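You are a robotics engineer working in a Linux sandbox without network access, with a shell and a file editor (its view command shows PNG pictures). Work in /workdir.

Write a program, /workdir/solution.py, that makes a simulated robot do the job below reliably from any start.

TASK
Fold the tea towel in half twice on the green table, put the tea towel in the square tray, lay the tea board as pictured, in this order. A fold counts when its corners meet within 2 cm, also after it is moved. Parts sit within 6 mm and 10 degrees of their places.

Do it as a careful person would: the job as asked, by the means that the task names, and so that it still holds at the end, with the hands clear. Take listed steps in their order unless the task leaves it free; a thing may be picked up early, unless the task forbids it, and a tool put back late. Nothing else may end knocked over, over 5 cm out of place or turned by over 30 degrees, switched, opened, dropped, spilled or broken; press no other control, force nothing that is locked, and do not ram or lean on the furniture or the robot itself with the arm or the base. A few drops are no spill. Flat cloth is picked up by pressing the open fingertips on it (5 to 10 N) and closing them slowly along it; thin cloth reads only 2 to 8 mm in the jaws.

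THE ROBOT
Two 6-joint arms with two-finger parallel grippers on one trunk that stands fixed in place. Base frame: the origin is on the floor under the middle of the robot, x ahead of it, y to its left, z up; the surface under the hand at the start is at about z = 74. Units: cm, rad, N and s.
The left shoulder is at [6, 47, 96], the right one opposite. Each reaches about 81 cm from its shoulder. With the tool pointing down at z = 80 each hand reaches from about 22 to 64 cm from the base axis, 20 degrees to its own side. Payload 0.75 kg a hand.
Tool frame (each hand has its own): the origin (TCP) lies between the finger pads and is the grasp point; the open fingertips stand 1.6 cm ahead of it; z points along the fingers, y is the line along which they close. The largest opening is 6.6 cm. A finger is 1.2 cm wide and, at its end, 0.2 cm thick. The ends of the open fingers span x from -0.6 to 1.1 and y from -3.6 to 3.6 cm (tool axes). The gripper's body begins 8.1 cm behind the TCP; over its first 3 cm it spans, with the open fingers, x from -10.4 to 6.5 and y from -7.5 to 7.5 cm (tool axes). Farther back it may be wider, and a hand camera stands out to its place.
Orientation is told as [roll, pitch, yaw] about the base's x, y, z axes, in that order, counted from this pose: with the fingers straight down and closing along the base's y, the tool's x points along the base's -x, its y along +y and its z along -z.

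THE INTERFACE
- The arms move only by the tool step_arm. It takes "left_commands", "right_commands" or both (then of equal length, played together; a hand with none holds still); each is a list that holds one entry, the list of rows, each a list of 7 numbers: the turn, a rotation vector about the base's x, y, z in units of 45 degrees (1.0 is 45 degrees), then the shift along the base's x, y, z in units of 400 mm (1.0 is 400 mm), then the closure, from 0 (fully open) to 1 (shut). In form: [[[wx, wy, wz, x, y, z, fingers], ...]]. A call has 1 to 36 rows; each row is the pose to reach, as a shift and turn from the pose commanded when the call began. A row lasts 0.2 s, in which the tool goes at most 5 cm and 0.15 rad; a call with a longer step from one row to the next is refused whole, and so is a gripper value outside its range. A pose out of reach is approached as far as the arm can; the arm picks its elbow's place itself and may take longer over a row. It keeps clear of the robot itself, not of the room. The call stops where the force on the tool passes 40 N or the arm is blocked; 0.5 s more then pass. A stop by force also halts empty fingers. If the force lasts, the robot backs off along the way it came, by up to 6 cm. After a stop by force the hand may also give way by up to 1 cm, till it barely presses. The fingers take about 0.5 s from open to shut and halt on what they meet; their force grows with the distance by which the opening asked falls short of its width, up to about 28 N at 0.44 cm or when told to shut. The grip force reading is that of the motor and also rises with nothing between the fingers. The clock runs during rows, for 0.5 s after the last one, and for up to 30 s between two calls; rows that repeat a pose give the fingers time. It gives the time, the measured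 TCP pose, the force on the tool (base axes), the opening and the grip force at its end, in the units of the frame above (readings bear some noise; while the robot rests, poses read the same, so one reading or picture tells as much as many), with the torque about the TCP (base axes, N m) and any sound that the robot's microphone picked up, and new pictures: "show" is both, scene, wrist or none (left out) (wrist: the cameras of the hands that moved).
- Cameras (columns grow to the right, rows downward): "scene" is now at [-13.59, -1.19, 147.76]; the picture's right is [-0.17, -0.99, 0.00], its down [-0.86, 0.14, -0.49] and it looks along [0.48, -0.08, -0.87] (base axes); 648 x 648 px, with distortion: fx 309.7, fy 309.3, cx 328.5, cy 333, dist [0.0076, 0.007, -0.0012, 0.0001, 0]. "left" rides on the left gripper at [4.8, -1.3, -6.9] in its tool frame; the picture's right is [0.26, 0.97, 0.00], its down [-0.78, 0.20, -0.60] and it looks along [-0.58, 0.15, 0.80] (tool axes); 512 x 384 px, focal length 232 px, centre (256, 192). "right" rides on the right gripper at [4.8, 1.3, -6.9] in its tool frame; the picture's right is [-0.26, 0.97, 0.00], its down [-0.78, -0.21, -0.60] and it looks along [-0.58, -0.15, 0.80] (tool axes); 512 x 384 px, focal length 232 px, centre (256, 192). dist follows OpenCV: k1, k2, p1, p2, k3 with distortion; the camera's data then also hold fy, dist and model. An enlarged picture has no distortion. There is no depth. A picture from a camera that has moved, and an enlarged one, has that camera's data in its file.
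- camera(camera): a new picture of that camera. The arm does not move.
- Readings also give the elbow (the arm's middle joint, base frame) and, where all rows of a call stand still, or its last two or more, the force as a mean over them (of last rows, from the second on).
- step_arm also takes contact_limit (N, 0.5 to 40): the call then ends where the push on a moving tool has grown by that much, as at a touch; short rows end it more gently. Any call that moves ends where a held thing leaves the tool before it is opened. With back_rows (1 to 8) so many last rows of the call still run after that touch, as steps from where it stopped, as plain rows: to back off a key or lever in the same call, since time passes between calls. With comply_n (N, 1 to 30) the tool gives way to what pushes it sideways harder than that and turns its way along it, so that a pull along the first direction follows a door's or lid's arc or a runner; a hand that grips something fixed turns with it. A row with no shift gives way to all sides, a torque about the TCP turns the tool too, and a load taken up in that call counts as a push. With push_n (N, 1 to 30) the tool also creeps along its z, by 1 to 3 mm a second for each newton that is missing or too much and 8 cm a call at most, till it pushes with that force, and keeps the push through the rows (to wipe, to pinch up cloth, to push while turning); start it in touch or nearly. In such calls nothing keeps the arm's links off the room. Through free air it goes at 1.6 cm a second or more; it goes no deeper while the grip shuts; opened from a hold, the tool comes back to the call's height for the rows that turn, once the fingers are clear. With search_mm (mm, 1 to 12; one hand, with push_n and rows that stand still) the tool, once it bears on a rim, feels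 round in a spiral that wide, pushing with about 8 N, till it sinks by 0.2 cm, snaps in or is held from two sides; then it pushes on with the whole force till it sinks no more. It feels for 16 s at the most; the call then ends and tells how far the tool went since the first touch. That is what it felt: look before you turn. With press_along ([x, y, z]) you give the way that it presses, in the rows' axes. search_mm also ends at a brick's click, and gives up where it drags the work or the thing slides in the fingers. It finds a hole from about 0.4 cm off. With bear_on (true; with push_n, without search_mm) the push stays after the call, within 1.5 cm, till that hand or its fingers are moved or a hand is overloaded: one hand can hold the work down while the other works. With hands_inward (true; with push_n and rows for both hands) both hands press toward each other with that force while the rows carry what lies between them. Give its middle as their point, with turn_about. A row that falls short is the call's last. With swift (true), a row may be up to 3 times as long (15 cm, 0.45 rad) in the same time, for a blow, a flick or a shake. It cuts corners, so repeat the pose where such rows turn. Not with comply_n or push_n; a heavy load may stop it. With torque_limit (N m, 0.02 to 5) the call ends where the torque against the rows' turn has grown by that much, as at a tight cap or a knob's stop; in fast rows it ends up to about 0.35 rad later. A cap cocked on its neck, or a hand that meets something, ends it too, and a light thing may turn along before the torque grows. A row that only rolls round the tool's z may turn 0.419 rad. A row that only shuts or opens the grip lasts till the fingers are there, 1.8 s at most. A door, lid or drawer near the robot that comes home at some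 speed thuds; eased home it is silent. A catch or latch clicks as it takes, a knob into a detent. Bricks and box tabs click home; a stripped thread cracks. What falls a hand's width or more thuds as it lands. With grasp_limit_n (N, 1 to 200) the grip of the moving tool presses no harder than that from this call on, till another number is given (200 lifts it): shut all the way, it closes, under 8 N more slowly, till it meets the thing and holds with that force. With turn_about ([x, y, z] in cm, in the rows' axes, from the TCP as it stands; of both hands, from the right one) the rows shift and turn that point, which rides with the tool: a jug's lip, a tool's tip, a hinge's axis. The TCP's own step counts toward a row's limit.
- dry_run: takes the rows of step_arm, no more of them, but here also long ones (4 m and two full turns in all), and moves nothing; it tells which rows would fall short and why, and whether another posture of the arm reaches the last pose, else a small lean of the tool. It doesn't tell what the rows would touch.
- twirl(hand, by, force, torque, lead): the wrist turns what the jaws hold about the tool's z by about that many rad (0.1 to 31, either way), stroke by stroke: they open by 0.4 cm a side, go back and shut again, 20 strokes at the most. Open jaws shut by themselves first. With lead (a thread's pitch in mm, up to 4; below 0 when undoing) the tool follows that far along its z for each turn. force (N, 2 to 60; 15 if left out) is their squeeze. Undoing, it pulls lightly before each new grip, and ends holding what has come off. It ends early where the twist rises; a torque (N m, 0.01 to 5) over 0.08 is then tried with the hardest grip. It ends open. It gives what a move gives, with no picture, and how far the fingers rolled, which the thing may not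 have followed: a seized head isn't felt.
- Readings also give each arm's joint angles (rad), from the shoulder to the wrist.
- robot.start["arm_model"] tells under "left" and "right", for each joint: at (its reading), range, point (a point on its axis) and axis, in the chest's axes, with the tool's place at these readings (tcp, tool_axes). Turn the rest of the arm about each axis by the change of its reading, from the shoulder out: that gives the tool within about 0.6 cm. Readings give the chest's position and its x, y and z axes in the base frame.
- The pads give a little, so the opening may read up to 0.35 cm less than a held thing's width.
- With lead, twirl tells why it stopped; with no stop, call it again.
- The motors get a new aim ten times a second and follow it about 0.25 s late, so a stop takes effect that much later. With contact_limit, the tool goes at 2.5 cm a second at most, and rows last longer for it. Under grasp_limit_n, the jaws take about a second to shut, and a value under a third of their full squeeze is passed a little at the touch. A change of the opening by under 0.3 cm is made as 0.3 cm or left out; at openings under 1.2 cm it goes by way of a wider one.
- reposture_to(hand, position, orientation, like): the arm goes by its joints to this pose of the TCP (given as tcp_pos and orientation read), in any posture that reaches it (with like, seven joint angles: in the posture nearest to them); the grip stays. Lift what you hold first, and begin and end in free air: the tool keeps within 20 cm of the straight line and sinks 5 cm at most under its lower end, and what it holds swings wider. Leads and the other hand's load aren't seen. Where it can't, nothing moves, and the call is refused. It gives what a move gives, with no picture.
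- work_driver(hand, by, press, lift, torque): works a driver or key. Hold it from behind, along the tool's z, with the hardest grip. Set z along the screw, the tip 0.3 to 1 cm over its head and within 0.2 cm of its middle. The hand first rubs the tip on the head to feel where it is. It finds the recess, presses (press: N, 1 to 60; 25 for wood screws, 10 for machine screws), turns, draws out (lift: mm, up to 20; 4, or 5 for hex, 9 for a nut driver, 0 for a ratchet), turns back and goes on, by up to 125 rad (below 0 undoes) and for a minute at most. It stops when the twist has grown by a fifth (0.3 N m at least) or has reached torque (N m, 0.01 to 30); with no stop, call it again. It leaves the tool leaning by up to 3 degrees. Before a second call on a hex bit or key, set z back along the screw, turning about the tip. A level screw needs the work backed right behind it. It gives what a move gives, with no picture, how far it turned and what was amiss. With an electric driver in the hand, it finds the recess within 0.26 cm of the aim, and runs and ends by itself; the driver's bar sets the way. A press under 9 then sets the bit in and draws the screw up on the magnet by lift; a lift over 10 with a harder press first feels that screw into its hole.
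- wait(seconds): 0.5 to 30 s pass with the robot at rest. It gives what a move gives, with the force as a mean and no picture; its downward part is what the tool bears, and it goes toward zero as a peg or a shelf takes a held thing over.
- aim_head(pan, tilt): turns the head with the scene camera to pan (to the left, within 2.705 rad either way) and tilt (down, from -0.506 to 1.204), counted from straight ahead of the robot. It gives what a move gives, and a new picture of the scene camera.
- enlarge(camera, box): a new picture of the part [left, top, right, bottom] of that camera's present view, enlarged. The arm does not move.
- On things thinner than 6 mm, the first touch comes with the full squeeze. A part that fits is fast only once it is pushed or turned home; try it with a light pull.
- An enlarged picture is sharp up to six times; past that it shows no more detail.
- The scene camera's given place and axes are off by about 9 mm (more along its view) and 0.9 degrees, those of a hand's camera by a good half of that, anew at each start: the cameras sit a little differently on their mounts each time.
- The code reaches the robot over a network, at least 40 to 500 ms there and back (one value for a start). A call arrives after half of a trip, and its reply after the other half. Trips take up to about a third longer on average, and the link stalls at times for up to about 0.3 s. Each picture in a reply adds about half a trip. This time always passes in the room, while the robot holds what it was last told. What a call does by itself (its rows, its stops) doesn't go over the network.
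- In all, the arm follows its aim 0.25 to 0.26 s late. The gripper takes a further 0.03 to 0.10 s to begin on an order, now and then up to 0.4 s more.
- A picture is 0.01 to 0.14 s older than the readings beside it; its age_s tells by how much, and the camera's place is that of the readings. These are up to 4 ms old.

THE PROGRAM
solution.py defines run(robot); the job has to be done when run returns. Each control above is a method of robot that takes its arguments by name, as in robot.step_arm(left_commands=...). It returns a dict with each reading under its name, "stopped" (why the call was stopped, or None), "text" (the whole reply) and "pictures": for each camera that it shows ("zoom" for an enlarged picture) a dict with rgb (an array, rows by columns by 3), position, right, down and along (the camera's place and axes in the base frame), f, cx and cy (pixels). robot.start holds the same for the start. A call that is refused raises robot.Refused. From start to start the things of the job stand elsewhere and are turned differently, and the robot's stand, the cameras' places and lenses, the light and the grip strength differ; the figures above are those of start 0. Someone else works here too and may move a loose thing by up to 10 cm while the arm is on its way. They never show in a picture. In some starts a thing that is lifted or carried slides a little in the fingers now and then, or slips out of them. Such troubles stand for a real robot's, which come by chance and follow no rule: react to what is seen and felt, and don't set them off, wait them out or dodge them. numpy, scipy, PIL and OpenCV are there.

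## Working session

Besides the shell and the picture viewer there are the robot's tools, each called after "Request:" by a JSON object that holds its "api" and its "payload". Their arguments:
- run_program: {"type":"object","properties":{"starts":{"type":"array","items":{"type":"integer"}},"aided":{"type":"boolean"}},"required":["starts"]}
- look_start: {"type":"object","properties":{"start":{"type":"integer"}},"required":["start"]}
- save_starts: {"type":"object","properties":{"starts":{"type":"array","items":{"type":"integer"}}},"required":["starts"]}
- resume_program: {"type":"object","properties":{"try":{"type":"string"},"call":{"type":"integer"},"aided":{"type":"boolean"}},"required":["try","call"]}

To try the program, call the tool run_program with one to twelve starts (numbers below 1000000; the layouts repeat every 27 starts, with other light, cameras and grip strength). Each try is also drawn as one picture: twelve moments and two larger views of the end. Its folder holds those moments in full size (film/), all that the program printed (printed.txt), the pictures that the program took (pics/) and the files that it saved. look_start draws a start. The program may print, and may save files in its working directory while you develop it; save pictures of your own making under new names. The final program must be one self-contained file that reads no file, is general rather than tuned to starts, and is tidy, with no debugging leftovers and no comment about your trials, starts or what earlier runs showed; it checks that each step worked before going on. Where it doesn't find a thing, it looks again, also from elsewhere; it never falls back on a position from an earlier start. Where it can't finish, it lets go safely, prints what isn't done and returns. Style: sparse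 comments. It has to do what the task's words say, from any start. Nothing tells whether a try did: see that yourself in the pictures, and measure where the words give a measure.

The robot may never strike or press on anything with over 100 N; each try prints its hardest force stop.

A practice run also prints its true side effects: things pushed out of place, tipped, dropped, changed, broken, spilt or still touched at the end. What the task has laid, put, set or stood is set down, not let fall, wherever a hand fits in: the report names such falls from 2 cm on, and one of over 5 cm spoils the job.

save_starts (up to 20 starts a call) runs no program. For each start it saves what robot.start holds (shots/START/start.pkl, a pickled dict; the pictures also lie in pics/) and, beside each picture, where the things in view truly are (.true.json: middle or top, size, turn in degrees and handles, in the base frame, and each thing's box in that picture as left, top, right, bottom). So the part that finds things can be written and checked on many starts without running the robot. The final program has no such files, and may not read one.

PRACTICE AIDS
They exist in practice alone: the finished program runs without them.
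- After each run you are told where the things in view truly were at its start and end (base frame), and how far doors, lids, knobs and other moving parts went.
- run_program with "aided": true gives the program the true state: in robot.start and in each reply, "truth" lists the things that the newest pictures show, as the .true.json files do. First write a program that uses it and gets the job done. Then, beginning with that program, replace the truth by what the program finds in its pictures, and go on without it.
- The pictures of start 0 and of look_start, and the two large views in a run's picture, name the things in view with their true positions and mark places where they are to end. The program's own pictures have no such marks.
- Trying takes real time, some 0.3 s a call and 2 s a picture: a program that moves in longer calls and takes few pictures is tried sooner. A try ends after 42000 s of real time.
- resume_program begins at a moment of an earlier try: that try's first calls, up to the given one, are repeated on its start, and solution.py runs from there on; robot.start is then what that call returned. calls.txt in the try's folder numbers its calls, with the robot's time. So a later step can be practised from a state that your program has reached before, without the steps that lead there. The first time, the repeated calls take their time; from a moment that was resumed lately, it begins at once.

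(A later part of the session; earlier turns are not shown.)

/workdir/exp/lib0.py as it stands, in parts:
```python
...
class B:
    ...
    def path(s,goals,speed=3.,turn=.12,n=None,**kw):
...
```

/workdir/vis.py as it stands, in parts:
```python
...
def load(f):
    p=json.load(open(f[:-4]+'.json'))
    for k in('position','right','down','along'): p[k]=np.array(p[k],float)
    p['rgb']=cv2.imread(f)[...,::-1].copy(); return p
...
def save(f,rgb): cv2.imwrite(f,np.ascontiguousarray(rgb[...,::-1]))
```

```bash
cd /workdir && cat > seqp.py <<'EOF'
import sys, json, glob, os, numpy as np
from PIL import Image, ImageDraw
def listing(run):
    calls=[l.split() for l in open(f'{run}/calls.txt')]
    en=[(int(c[0]),float(c[1])) for c in calls if c[3] in ('enlarge',)]
    pics=sorted(glob.glob(f'{run}/pics/*_zoom.png'), key=lambda p:int(os.path.basename(p).split('_')[0]))
    return list(zip(en,pics)), len(en), len(pics)
if __name__=='__main__':
    run=sys.argv[1]; t0,t1=float(sys.argv[2]),float(sys.argv[3]); which=sys.argv[4] if len(sys.argv)>4 else 'all'
    W=int(sys.argv[5]) if len(sys.argv)>5 else 320; cols=max(1,1600//W)
    L,a,b=listing(run); print(a,b)
    sel=[]
    for (n,t),p in L:
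        j=json.load(open(p[:-4]+'.json')); scene=j['position'][2]>135
        if t0<=t<=t1 and (which=='all' or (which=='scene')==scene): sel.append((n,t,p))
    rows=(len(sel)+cols-1)//cols
    M=Image.new('RGB',(cols*W,rows*W))
    for k,(n,t,p) in enumerate(sel):
        im=Image.open(p).convert('RGB'); im.thumbnail((W,W)); d=ImageDraw.Draw(im); d.rectangle([0,0,150,12],fill='black'); d.text((2,0),f'call {n} {t:.0f}s {os.path.basename(p)[:4]}',fill='yellow')
        M.paste(im,(k%cols*W,k//cols*W))
    M.save('pics/a.png'); print(len(sel))
EOF
python seqp.py runs/094_start155 715 880 all 320
```

```text
158 158
26
```

View /workdir/pics/a.png

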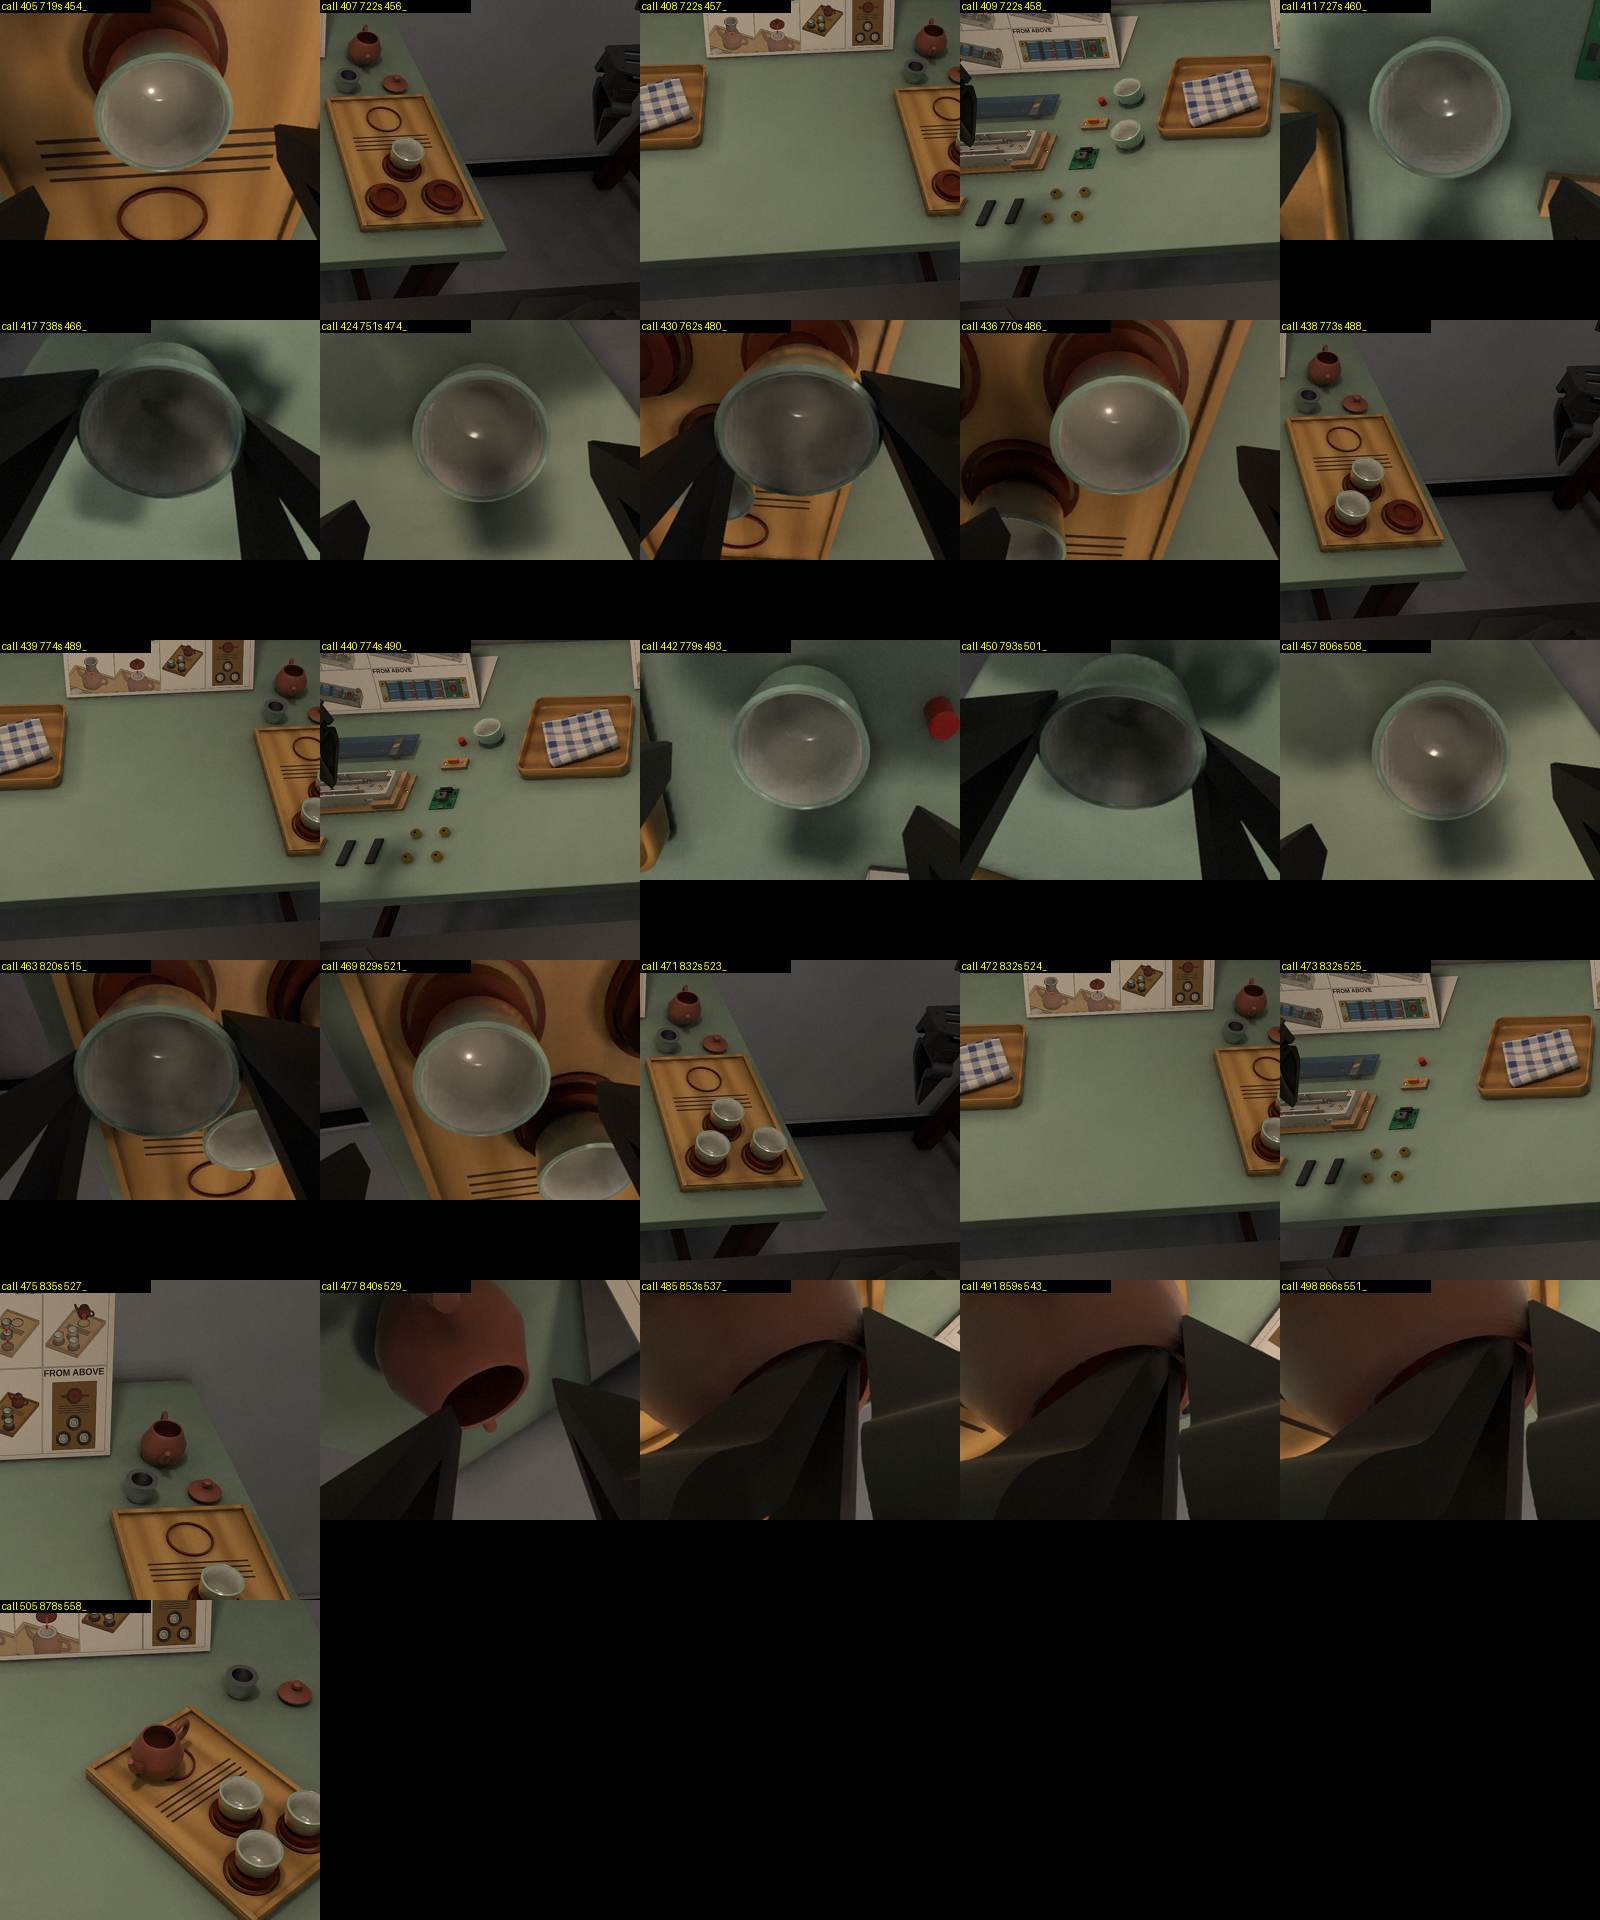

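```bash
cd /workdir && for n in 529 537 543 551; do cat runs/094_start155/pics/${n}_zoom.json; echo; done; sed -n 1,150p src/f_hands.py; sed -n 1,75p src/c_things.py
```

```text
{"position": [64.93, -37.99, 86.53], "right": [0.2914, 0.8209, 0.4912], "down": [0.2195, -0.5571, 0.8009], "along": [0.9311, -0.1256, -0.3425], "f": 511.7, "cx": 312.3, "cy": 262.6, "age_s": 0.029}
{"position": [48.49, -12.4, 84.42], "right": [0.7278, 0.4636, 0.5053], "down": [-0.2091, -0.5516, 0.8074], "along": [0.6531, -0.6933, -0.3046], "f": 516.1, "cx": 371.8, "cy": 131.9, "age_s": 0.041}
{"position": [48.2, -12.49, 86.3], "right": [0.7154, 0.3959, 0.5757], "down": [-0.2338, -0.6409, 0.7312], "along": [0.6584, -0.6577, -0.366], "f": 511.7, "cx": 371.9, "cy": 143.4, "age_s": 0.024}
{"position": [47.52, -11.88, 85.07], "right": [0.7347, 0.4002, 0.5478], "down": [-0.2133, -0.6302, 0.7466], "along": [0.644, -0.6653, -0.3776], "f": 552.1, "cx": 414.4, "cy": 126.5, "age_s": 0.046}


# ---------------------------------------------------------------- moving the tea things

CRUISE = TABLE + 13.5
LOOK_BACK = 6.5


def other(hand):
    return HANDS[1 - HANDS.index(hand)]


def sits(thing, place):
    return (norm(thing.foot - place.foot) < thing.kind.play and thing.tilt < 0.06
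            and abs(wrap(thing.yaw - place.yaw)) < 0.125)


class Porter:
    """Picks up the tea things and sets them down."""

    def __init__(self, rig, scene):
        self.rig, self.scene = rig, scene
        self.lost = {kind: np.zeros((len(LEANS), 1)) for kind in KINDS}
        self.pulls = 0

    def options(self, thing, place, room=None):
        """Grasp costs for a thing as if it stood at a place."""
        under = [laid for laid in self.scene.laid if norm((laid.foot - place.foot)[:2]) < 1.5]
        room = room or Room(self.scene.heights([thing, *under]))
        return {hand: grasp_costs(hand, place, room) + self.lost[thing.kind] for hand in HANDS}

    def free_spots(self, thing, cost, count):
        """The best places for a thing on the bare table, by a map of costs."""
        span = thing.kind.span
        gap = MAP.distance_to(self.scene.heights([thing]) > TABLE) - span
        cost = cost + 4 * np.maximum(2.6 - gap, 0) ** 2
        cost[(gap < 1.4) | (MAP.distance_to(~self.scene.ground) < thing.kind.radius + 2.8)] = np.inf
        for _ in range(count):
            if cost.min() == np.inf:
                return
            xy = MAP.peak(-cost)
            yield Thing(thing.kind, at(xy, TABLE), thing.yaw)
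            cost[norm(MAP.xy - xy) < 3.5] = np.inf

    def stepping_stones(self, thing, taking, setting):
        """Stops on the table on the way to a place, each with the cost of the whole way and the plan to get there."""
        room = Room(self.scene.heights([thing]))
        takers = [hand for hand in HANDS if np.isfinite(taking[hand]).any()]
        if not takers:
            return
        far = [np.min([norm(MAP.xy - SHOULDER[hand][:2]) for hand in hands], 0) for hands in (takers, ["right"])]
        cost = sum(np.abs(np.clip(reach, 40, 54) - reach) for reach in far) + 0.05 * norm(MAP.xy - thing.foot[:2])
        for spot in self.free_spots(thing, cost, 10):
            there = self.options(thing, spot, room)
            for steps in range(0, len(YAWS), 2) if thing.kind is POT else [0]:
                turned = {hand: np.roll(costs, -steps, 1) for hand, costs in there.items()}
                first, second = best_plan(thing.kind, taking, turned), best_plan(thing.kind, turned, setting)
                stop = Thing(thing.kind, spot.foot, spot.yaw + YAWS[steps])
                yield first.cost + second.cost + 0.03 * norm(spot.foot - thing.foot) + 1.0, stop, first

    def workable(self, thing, place, plan):
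        return plan.cost < np.inf and all(strain(plan.hand, position, axes) < 1.1
                                          for position, axes, _ in carry_route(self.scene, thing, place, plan))

    def next_leg(self, thing, place):
        """Where a thing goes next on its way to a place, and by which plan; None if there is no way."""
        taking = self.options(thing, thing)
        setting = {hand: costs + 3.5 * (LEANS[:, None] > 0.45) for hand, costs in self.options(thing, place).items()}
        direct = best_plan(thing.kind, taking, setting)
        if direct.cost < 3.5 and self.workable(thing, place, direct):
            return place, direct
        legs = [(direct.cost, place, direct), *self.stepping_stones(thing, taking, setting)]
        for cost, stop, plan in sorted(legs, key=lambda leg: leg[0])[:60]:
            if cost < np.inf and self.workable(thing, stop, plan):
                return stop, plan
        return None

    def fly(self, hand, position, axes, opening):
        """Bring an empty hand to a pose from above, with the other hand out of the way."""
        rig = self.rig
        if norm(rig.position(other(hand)) - PARK[other(hand)]) > 5:
            rig.park([other(hand)])
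        here, top = rig.position(hand), max(CRUISE, position[2] + 1.5)
        way = [(at(here, top), None, None)] if here[2] < top - 1 else []
        rig.move({hand: way + [(at(position, top), axes, opening), (position, None, None)]})

    def observe(self, hand, thing):
        """A thing as the hand's camera sees it near where it should be, or None."""
        kind = thing.kind
        view = self.rig.look(hand, thing.foot + kind.to_rim, kind.radius + 2.0)
        if kind is LID and sample(view.tones["clay"], view.project(thing.foot + at(1.9 * CIRCLE, 0.8))[None]).mean() < 0.55:
            return None
        foot, proof = fit_rims(view, kind, thing.foot, 1.2)
        centre, slope, better = fit_pose(view, kind, thing.foot, 1.2)
        if better > max(proof + 0.09, 0.7):
            if norm(slope) < 0.06 and (centre - kind.to_rim - thing.foot)[2] < 0.35:
                centre = view.on_plane(view.project(centre), (thing.foot + kind.to_rim)[2])
            return replace(thing, foot=centre - kind.to_rim, proof=better, tilt=norm(slope))
        return replace(thing, foot=foot, proof=proof, tilt=0.0) if proof > (0.46 if kind is POT else 0.55) else None

    def approach(self, hand, position, axes, back, entry, tolerance):
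        """Come to a pose against the direction back, lined up before the last stretch, the entry."""
        rig = self.rig
        for attempt in range(3):
            for gap in (1.3, 0.7, 0.3):
                if rig.go(hand, position + (entry + gap) * back, axes, rows=2, speed=2.0):
                    return False
                error = rig.position(hand) - position - (entry + gap) * back
                lined_up = norm(np.cross(error, back)) < tolerance * (1 + attempt / 2 + (gap < 0.5) / 2)
                if lined_up and gap < 1 and abs(error @ back) < 0.25:
                    break
            if lined_up:
                break
            rig.go(hand, position + (entry + 2.2) * back, axes)
        else:
            return False
        for gap in (entry / 2, 0.0) if entry > 2 else (0.0,):
            if rig.go(hand, position + gap * back, axes, rows=2, speed=0.7):
                return False
        if (rig.position(hand) - position) @ back > 0.15:
            rig.go(hand, position, axes)
        return abs((rig.position(hand) - position) @ back) < 0.45

    def let_go(self, hand, hold):
        position, axes = self.rig.pose(hand)
        self.rig.move({hand: [(None, None, hold.jaws(0.6))] * 2 + [
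            (position - 2 * axes[:, 2], None, None), (position - LOOK_BACK * axes[:, 2], None, hold.jaws())]}, rows=2)

    def bears(self, hand, hold):
        """Whether the fingers still meet something."""
        return self.rig.opening(hand) < hold.width + 1.35 if hold is POT_MOUTH else self.rig.opening(hand) > 0.12

    def take(self, thing, plan):
        rig, hand, kind, hold = self.rig, plan.hand, thing.kind, thing.kind.hold(plan.lean)
        yaw = thing.yaw + plan.taking
        position, axes = grasp_pose(thing, plan.lean, yaw)
        self.fly(hand, position - LOOK_BACK * axes[:, 2], axes, hold.jaws())
        seen = self.observe(hand, thing)
        if seen is None:
            self.lost[kind][LEANS == plan.lean] += 0.35
            return False
        thing.foot = seen.foot
        position, axes = grasp_pose(thing, plan.lean, yaw)
        entry = kind.height - hold.height + hold.depth + kind.radius * np.sin(plan.lean) / 2
        if self.approach(hand, position, axes, -axes[:, 2], entry, 0.2):
            rig.move({hand: [(None, None, hold.width + 1.5 if hold is POT_MOUTH else 0.0)] * 2},
                     grasp_limit_n=200 if kind is POT else 20)
            if self.bears(hand, hold) and -0.75 < rig.opening(hand) - hold.width < (0.9 if kind is POT else 0.45):
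                return True
        self.lost[kind][LEANS == plan.lean] += 0.7


# ---------------------------------------------------------------- finding the tea things

@dataclass(frozen=True)
class Hold:
    height: float   # at which the fingers take a thing
    depth: float    # how far the fingertips go past that
    width: float    # between the fingers there

    def jaws(self, clearance=1.2):
        """The opening that leaves the fingers clear."""
        return 0.6 if self is POT_MOUTH else min(JAW, self.width + 2 * clearance)


POT_MOUTH, POT_WALL = Hold(5.6, 1.3, 2.2), Hold(5.6, 1.6, 0.75)


@dataclass(frozen=True)
class Kind:
    name: str
    count: int
    outline: tuple  # as (radius, height)
    rims: tuple     # circular edges, as (radius, height)
    face: str       # the tone inside the first rim
    usual: Hold
    sink: float     # how deep it sits in its place
    play: float     # how far off that place it may sit

    @property
    def radius(self):
        return max(radius for radius, _ in self.outline)

    @property
    def height(self):
        return self.outline[-1][1]

    @property
    def span(self):
        return 6.6 if self is POT else self.radius

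    @property
    def to_rim(self):
        return self.rims[0][1] * UP

    def hold(self, lean):
        """The fingers spread inside the pot's mouth; where they lean too far for that, they pinch its wall."""
        return POT_WALL if self is POT and lean > 0.45 else self.usual


STAND = Kind("cup stand", 3, ((2.85, 0), (2.85, 1.15)), ((2.86, 1.15), (1.83, 1.15)), "clay", Hold(0.85, 0.4, 5.7), 0.3, 0.33)
CUP = Kind("cup", 3, ((1.55, 0), (2.45, 1.5), (2.7, 4.0)), ((2.7, 4.0), (2.42, 4.0)), "white", Hold(3.6, 1.4, 5.4), 0.4, 0.4)
POT = Kind("pot", 1, ((2.5, 0), (3.25, 1.2), (3.4, 2.5), (3.15, 3.6), (2.35, 5.6)), ((2.05, 5.6), (2.26, 5.6)),
           "dark clay", POT_MOUTH, 0.3, 0.33)
INFUSER = Kind("infuser", 1, ((1.75, 0), (2.4, 3.55)), ((2.4, 3.55), (1.54, 3.55)), "steel", Hold(3.45, 0.8, 4.8), 3.35, 0.75)
LID = Kind("lid", 1, ((1.4, 0), (2.5, 0.5), (2.5, 0.7), (0.7, 3.0)), ((2.54, 0.72),), "clay", Hold(2.4, 0.65, 1.4), 0.5, 0.5)
KINDS = (POT, CUP, INFUSER, STAND, LID)
# The centre lines of the pot's handle and spout, as (distance from the axis toward the handle, height, radius).
POT_LIMBS = (np.array([[3.0, 4.35, 0.4], [4.1, 4.55, 0.4], [5.1, 4.75, 0.4], [5.9, 4.3, 0.4], [6.15, 3.3, 0.4],
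                       [5.9, 2.4, 0.4], [5.1, 1.95, 0.4], [3.4, 1.65, 0.4]]),
             np.array([[-3.4, 2.7, 0.8], [-4.6, 3.2, 0.65], [-5.2, 4.2, 0.45], [-5.55, 5.0, 0.35]]))
CIRCLE = heading(np.linspace(0, 2 * np.pi, 72, endpoint=False))


@dataclass(eq=False)
class Thing:
    kind: Kind
    foot: np.ndarray
    yaw: float = 0.0
    proof: float = 0.0
    tilt: float = 0.0


def fill_hull(mask, pixels, value=1):
    hull = cv2.convexHull(np.round(np.reshape(pixels, (-1, 2))).astype(np.int32))
```

```bash
cd /workdir && python - <<'EOF'
from PIL import Image
ims=[Image.open(f'runs/094_start155/pics/{n}_zoom.png').convert('RGB') for n in (529,537,543,551)]
print([i.size for i in ims])
M=Image.new('RGB',(1400,1060))
for k,i in enumerate(ims):
    i=i.resize((700,525)).point(lambda v:min(255,int(255*(v/255)**0.7))); M.paste(i,(k%2*700,k//2*530))
M.save('pics/a.png')
EOF
```

```text
[(512, 384), (512, 384), (512, 384), (512, 384)]
```

View /workdir/pics/a.png

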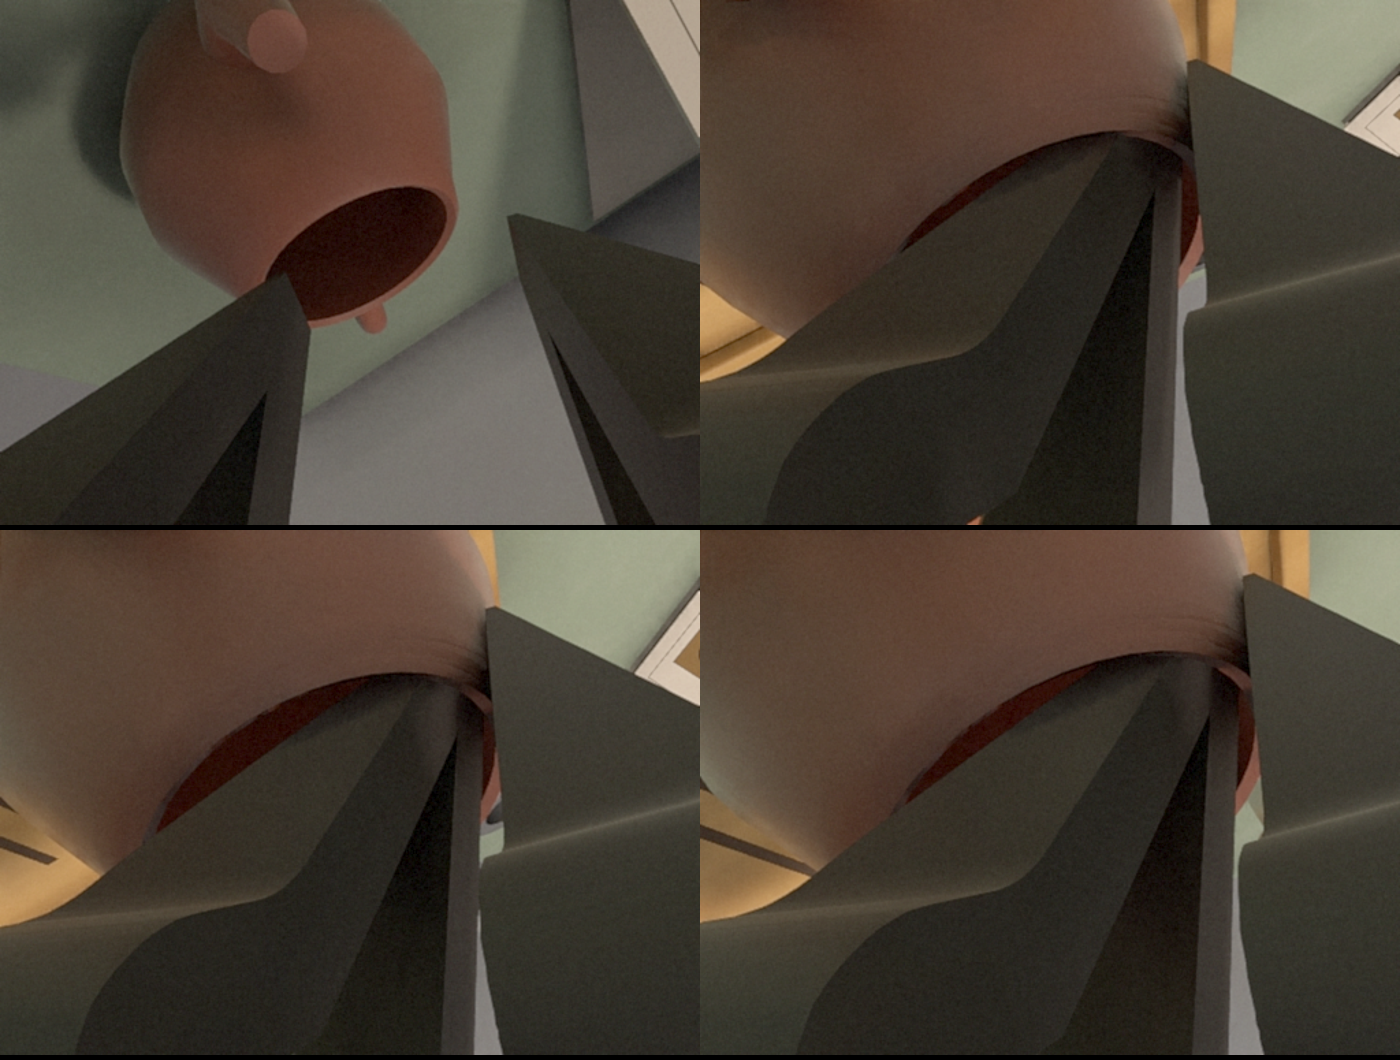

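```bash
cd /workdir && cat src/d_scene.py; cat d43.py; cat dry.py | head -60
```

```text
# ---------------------------------------------------------------- what stands where

TRAY_SIZE = np.array([21.5, 21.5])
TRAY_FLOOR, TRAY_RIM, BOARD_RIM = TABLE + 0.5, TABLE + 3.0, TABLE + 2.2
SQUARE = np.array([[1.0, 1.0], [-1.0, 1.0], [-1.0, -1.0], [1.0, -1.0]]) / 2
FOLDING_SIZE = np.array([36.0, 33.0])
MAP = Grid(*WORK_AREA, 0.4)
OWN_BODY = 82.3 * (MAP.xy[..., 0] < 18.3)


def within(place, size, xy):
    return np.all(np.abs((xy[..., :2] - place[:2]) @ rz(place[2])[:2, :2]) <= size / 2, -1)


def enclosing_box(points):
    """Place (x, y, yaw) and size of the least rectangle round some points, with its shorter side first."""
    centre, size, degrees = cv2.minAreaRect(np.float32(points))
    return np.append(centre, np.radians(degrees + 90 * (size[0] > size[1]))), np.sort(size)


def wooden_box(view, size):
    grid = Grid(*WORK_AREA, 0.15)
    wood = grown(shrunk(grid.rectify(view, view.tones["wood"], TABLE + 1.3) > 0.5, 1), 1)
    broad = grown(shrunk(ndimage.binary_fill_holes(grown(wood, 3)), 17), 22)
    for part in (wood & broad, wood):
        labels, _ = ndimage.label(grown(part, 3))
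        for label in np.flatnonzero(np.bincount(labels[part]) * grid.step ** 2 > 100):
            place, sides = enclosing_box(grid.outline(part & (labels == label)))
            if np.all((sides > size - 1.5) & (sides < size + 3.5)):
                return place
    return None


def edge_colours(view, board):
    """The colours of a band along the board's edge."""
    xy = Grid(-BOARD_SIZE / 2 - 0.4, BOARD_SIZE / 2 + 0.4, 0.2).xy
    band = xy[~within(np.zeros(3), BOARD_SIZE - 2.6, xy)]
    return sample(view.levels, view.project(at(on_board(board, band), BOARD_RIM))[None])[0]


def towel_patch(view, grid, others, ground, z):
    """The cells that the towel covers: its checks, and the white between them."""
    cloth, blue, navy, lit = (ground & (grid.rectify(view, view.tones[tone] * ~others, z) > 0.5)
                              for tone in ("cloth", "blue", "navy", "lit"))
    checked = np.min([grid.ring_mean(mask, 0, 4.5) for mask in (navy, blue & ~navy & lit, cloth & ~blue)], 0)
    if checked.max() < 0.07:
        return np.zeros(grid.shape, bool)
    speck = 0.25 / grid.step
    near = grid.distance_to(grown(shrunk(blue, speck), speck)) < 2.2
    labels, _ = ndimage.label(near & shrunk(grown(cloth, speck), speck))
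    totals = np.bincount(labels[checked > checked.max() / 2])
    return ndimage.binary_fill_holes(labels == 1 + np.argmax(totals[1:]))


class Scene:
    """The board, the tray, the tea things, the towel and whatever else is in the way, as last seen."""

    def __init__(self, rig, board, view):
        self.rig, self.board, self.tray = rig, board, None
        self.board_box, self.board_edge = wooden_box(view, BOARD_SIZE), edge_colours(view, board)
        self.loose, self.laid = [], []
        self.study(view)

    def survey(self):
        self.rig.park()
        self.study(self.rig.calibrated("scene", self.rig.raw_panorama()))

    def study(self, view):
        self.view = view
        self.follow_board(view)
        tray = wooden_box(view, TRAY_SIZE)
        self.tray = self.tray if tray is None else tray
        if self.tray is None:
            raise Trouble("the tray is not in sight")
        self.loose = []
        known = self.spot(view, *WORK_AREA)
        self.ground = self.table_top(view)
        self.towel = towel_patch(view, MAP, known, self.ground, TABLE + 0.3)
        for place, size, top in ((self.board, BOARD_SIZE, BOARD_RIM), (self.tray, TRAY_SIZE, TRAY_RIM)):
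            box = on_board(place, SQUARE * (size + 0.6))
            known |= fill_hull(np.zeros(known.shape, np.uint8), view.project(np.r_[at(box, TABLE), at(box, top)])) > 0
        self.map_clutter(view, known)

    def follow_board(self, view):
        """Move the board and what is laid on it to where its edge looks as it did at first."""
        def misfit(board):
            return np.minimum(norm(edge_colours(view, board) - self.board_edge), 0.4).mean()

        board, box = self.board, wooden_box(view, BOARD_SIZE)
        if box is not None and self.board_box is not None:
            turned = wrap(2 * (box[2] - self.board_box[2])) / 2
            moved = np.append(on_board(np.append(box[:2], turned), board[:2] - self.board_box[:2]), board[2] + turned)
            board = min(board, moved, key=misfit)
        for size in 0.3 * 0.6 ** np.arange(6):
            board = min((board + size * np.array(step) for step in product((0, -1, 1), (0, -1, 1), (0, -0.07, 0.07))), key=misfit)
        if norm((board - self.board) * [1, 1, 12]) > 0.07:
            motion = np.append(board[:2], board[2] - self.board[2])
            for thing in self.laid:
                thing.foot, thing.yaw = on_board(motion, thing.foot - at(self.board, 0.0)), thing.yaw + motion[2]
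            self.board, self.board_box = board, box

    def missing(self, kind):
        return kind.count - sum(thing.kind is kind for thing in self.loose + self.laid)

    def pixels_of_things(self, view):
        pixels = np.zeros(view.rgb.shape[:2], bool)
        for thing in self.laid + self.loose:
            pixels |= silhouette(view, thing) > 0
        return pixels

    def spot(self, view, low, high):
        """Add the things that a view shows and that are not known yet; gives the pixels of all known ones."""
        known = self.pixels_of_things(view)
        found = [thing for kind in KINDS if self.missing(kind) for thing in find(view, kind, low, high, TABLE)]
        for thing in found:
            thing.proof -= 0.15 * (thing.kind is LID)
        for thing in sorted(found, key=lambda thing: -thing.proof):
            pixels = silhouette(view, thing) > 0
            if thing.proof > 0.6 and self.missing(thing.kind) and known[pixels].mean() < 0.5:
                rim = thing.kind.to_rim
                raised = at(view.on_plane(view.project(thing.foot + rim), DECK + rim[2]), DECK)
                if within(self.board, BOARD_SIZE, raised):
                    thing.foot = raised
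                self.loose.append(thing)
                known |= pixels
        return grown(known, 3)

    def table_top(self, view):
        green = shrunk(MAP.rectify(view, view.tones["green"] * view.tones["lit"], TABLE) > 0.5, 2)
        labels, _ = ndimage.label(green)
        green &= np.bincount(labels[green], minlength=labels.max() + 1)[labels] > 300
        top = np.argwhere(grown(green, 2) | within(self.board, BOARD_SIZE, MAP.xy))[:, ::-1]
        return fill_hull(np.zeros(MAP.shape, np.uint8), top) > 0

    def front_edge(self, y):
        column = MAP.index([0, y])[1]
        return MAP.xy[np.argmax(self.ground[:, column]), column, 0]

    def map_clutter(self, view, known):
        """The heights of unknown things, as far as their silhouettes allow."""
        strange = np.float32(grown(shrunk((view.tones["green"] == 0) & ~known, 2), 2))
        column = shrunk(self.ground, 3) & (MAP.rectify(view, view.tones["seen"], TABLE) > 0.5)
        rise = np.zeros(MAP.shape)
        for height in np.arange(0.3, 16):
            column &= MAP.rectify(view, 1 - strange, TABLE + height) < 0.5
            rise += column
        self.clutter = TABLE + np.where(grown(self.towel, 2), 0, np.where(rise > 15, 30, np.minimum(rise, 8)))

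    def floor(self, xy):
        if within(self.board, BOARD_SIZE, xy):
            return DECK
        return TRAY_FLOOR if within(self.tray, TRAY_SIZE, xy) else TABLE

    def heights(self, without=(), towel=4.0):
        heights = TABLE + self.towel * np.minimum(0.5 + MAP.distance_to(~self.towel), towel)
        heights = np.max([heights, self.clutter, OWN_BODY], 0)
        for place, size, rim, floor in ((self.board, BOARD_SIZE, BOARD_RIM, DECK),
                                        (self.tray, TRAY_SIZE, TRAY_RIM, TRAY_FLOOR)):
            level = np.where(within(place, size - 1.8, MAP.xy), floor, rim)
            heights = np.maximum(heights, level * within(place, size, MAP.xy))
        for thing in self.loose + self.laid:
            if thing not in without:
                heights = np.maximum(heights, np.maximum(body_heights(thing), limb_heights(thing)))
        return heights

    def folding_place(self):
        """The middle of the patch of table that suits both hands best and needs the least clearing."""
        window = tuple(int(side / MAP.step) | 1 for side in FOLDING_SIZE[::-1])
        blocked = (self.heights(self.loose, towel=0) > TABLE) | ~self.ground
        cost = 300 * (1 - cv2.blur(np.float32(~blocked), window, borderType=cv2.BORDER_CONSTANT))
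        cost += 0.2 * np.abs(MAP.xy[..., 0] - 44) + 0.1 * np.abs(MAP.xy[..., 1])
        for thing in self.loose:
            cost += 0.5 * within(at(thing.foot, 0.0), FOLDING_SIZE + 2 * thing.kind.span, MAP.xy)
        return MAP.peak(-cv2.GaussianBlur(cost, (0, 0), 1.5))


def body_heights(thing):
    radii, heights = np.array(thing.kind.outline[::-1]).T
    widest = np.argmax(radii) + 1
    distance = norm(MAP.xy - thing.foot[:2])
    return (thing.foot[2] + np.interp(distance, radii[:widest], heights[:widest])) * (distance < radii.max())


def limb_heights(thing):
    limbs = thing.kind is POT and within(np.append(thing.foot[:2], thing.yaw), np.array([13.0, 1.2]), MAP.xy)
    return (thing.foot[2] + 5.3) * limbs * np.ones(MAP.shape)
from dry import *
from d26 import cloth_of
def F_of(run,s,n):
    d=f'runs/{run}_start{s}'; P=pickle.load(open(f'{d}/st{n:03d}.pkl','rb')); scene=Scene.__new__(Scene); scene.__dict__.update(P['scene']); rig=scene.rig=FakeRig()
    scene.loose,scene.laid=[[Thing(KINDS[k],f,y,p) for k,f,y,p in P[m]] for m in('loose','laid')]
    F=Folder.__new__(Folder); F.rig,F.scene=rig,scene; F.__dict__.update(P['folder']); F.map_room()
    v,cl=cloth_of(d+'/s%03d.png'%(n-1)); F.prepare=lambda:cl
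    F.slide=lambda g,sh: print('   ',[(h,np.round(x.xy,1).tolist(),round(float(x.pitch),2),round(float(x.yaw),2),np.round(sh[h],1).tolist(),[round(float(F.room.spare(*x.moved(p*np.atleast_2d(sh[h])[-1]).pose(),0.8)),1) for p in (0,.6,1)]) for h,x in g.items()])
    return F,cl
if __name__=='__main__':
    F,cl=F_of('093',141,265); F.smooth(cl,{})
    F,cl=F_of('093',140,182); F.smooth(cl,{})
    F,cl=F_of('093',142,165); F.iron(cl,[3,1],-1,1)
    F,cl=F_of('093',141,291); print(cl.ears,cdist(cl.corners,cl.outline).min(1),cl.is_open,cl.area/TOWEL**2)
    F,cl=F_of('093',141,226); F.swivel(cl,-1)
    F,cl=F_of('093',138,205); print(cl.ears,cdist(cl.corners,cl.outline).min(1),cl.is_open,cl.area/TOWEL**2,cl.flaws(TOWEL,TOWEL))
# dry runs of Folder steps on saved states with a teleporting rig
from L import *
import time,sys
from seq import snapcloth
class FakeRig(Rig):
    def __init__(s):
        s.closure={h:0. for h in HANDS}; s.P={h:(PARK[h],tool(bearing(h,PARK[h]))) for h in HANDS}; s.worst=0; s.rows=0
    def pose(s,h): return s.P[h]
    def opening(s,h): return max(0.4,JAW*(1-s.closure[h]))
    def play(s,tracks,**o):
        for h,r in tracks.items():
            s.P[h]=r[-1][:2]; s.closure[h]=r[-1][2]; s.worst=max(s.worst,*(strain(h,p,a) for p,a,_ in r))
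        s.rows+=len(r)
def folder(path):
    d=pickle.load(open(path,'rb')); scene=Scene.__new__(Scene); scene.__dict__.update(d['scene']); rig=scene.rig=FakeRig()
    scene.loose,scene.laid=[[Thing(KINDS[k],f,y,p) for k,f,y,p in d[n]] for n in('loose','laid')]
    F=Folder.__new__(Folder); F.rig,F.scene,F.porter=rig,scene,Porter(rig,scene); F.__dict__.update(d['folder']); F.map_room()
    f=os.path.dirname(path)+'/s%03d.png'%(d['n']-1); v,cl=snapcloth(f); F.prepare=lambda *a:cl
    return F,cl,v
def states(run,s): return sorted(glob.glob(f'runs/{run}_start{s}/st*.pkl'),key=lambda p:int(p.split('/st')[-1][:-4]))
```

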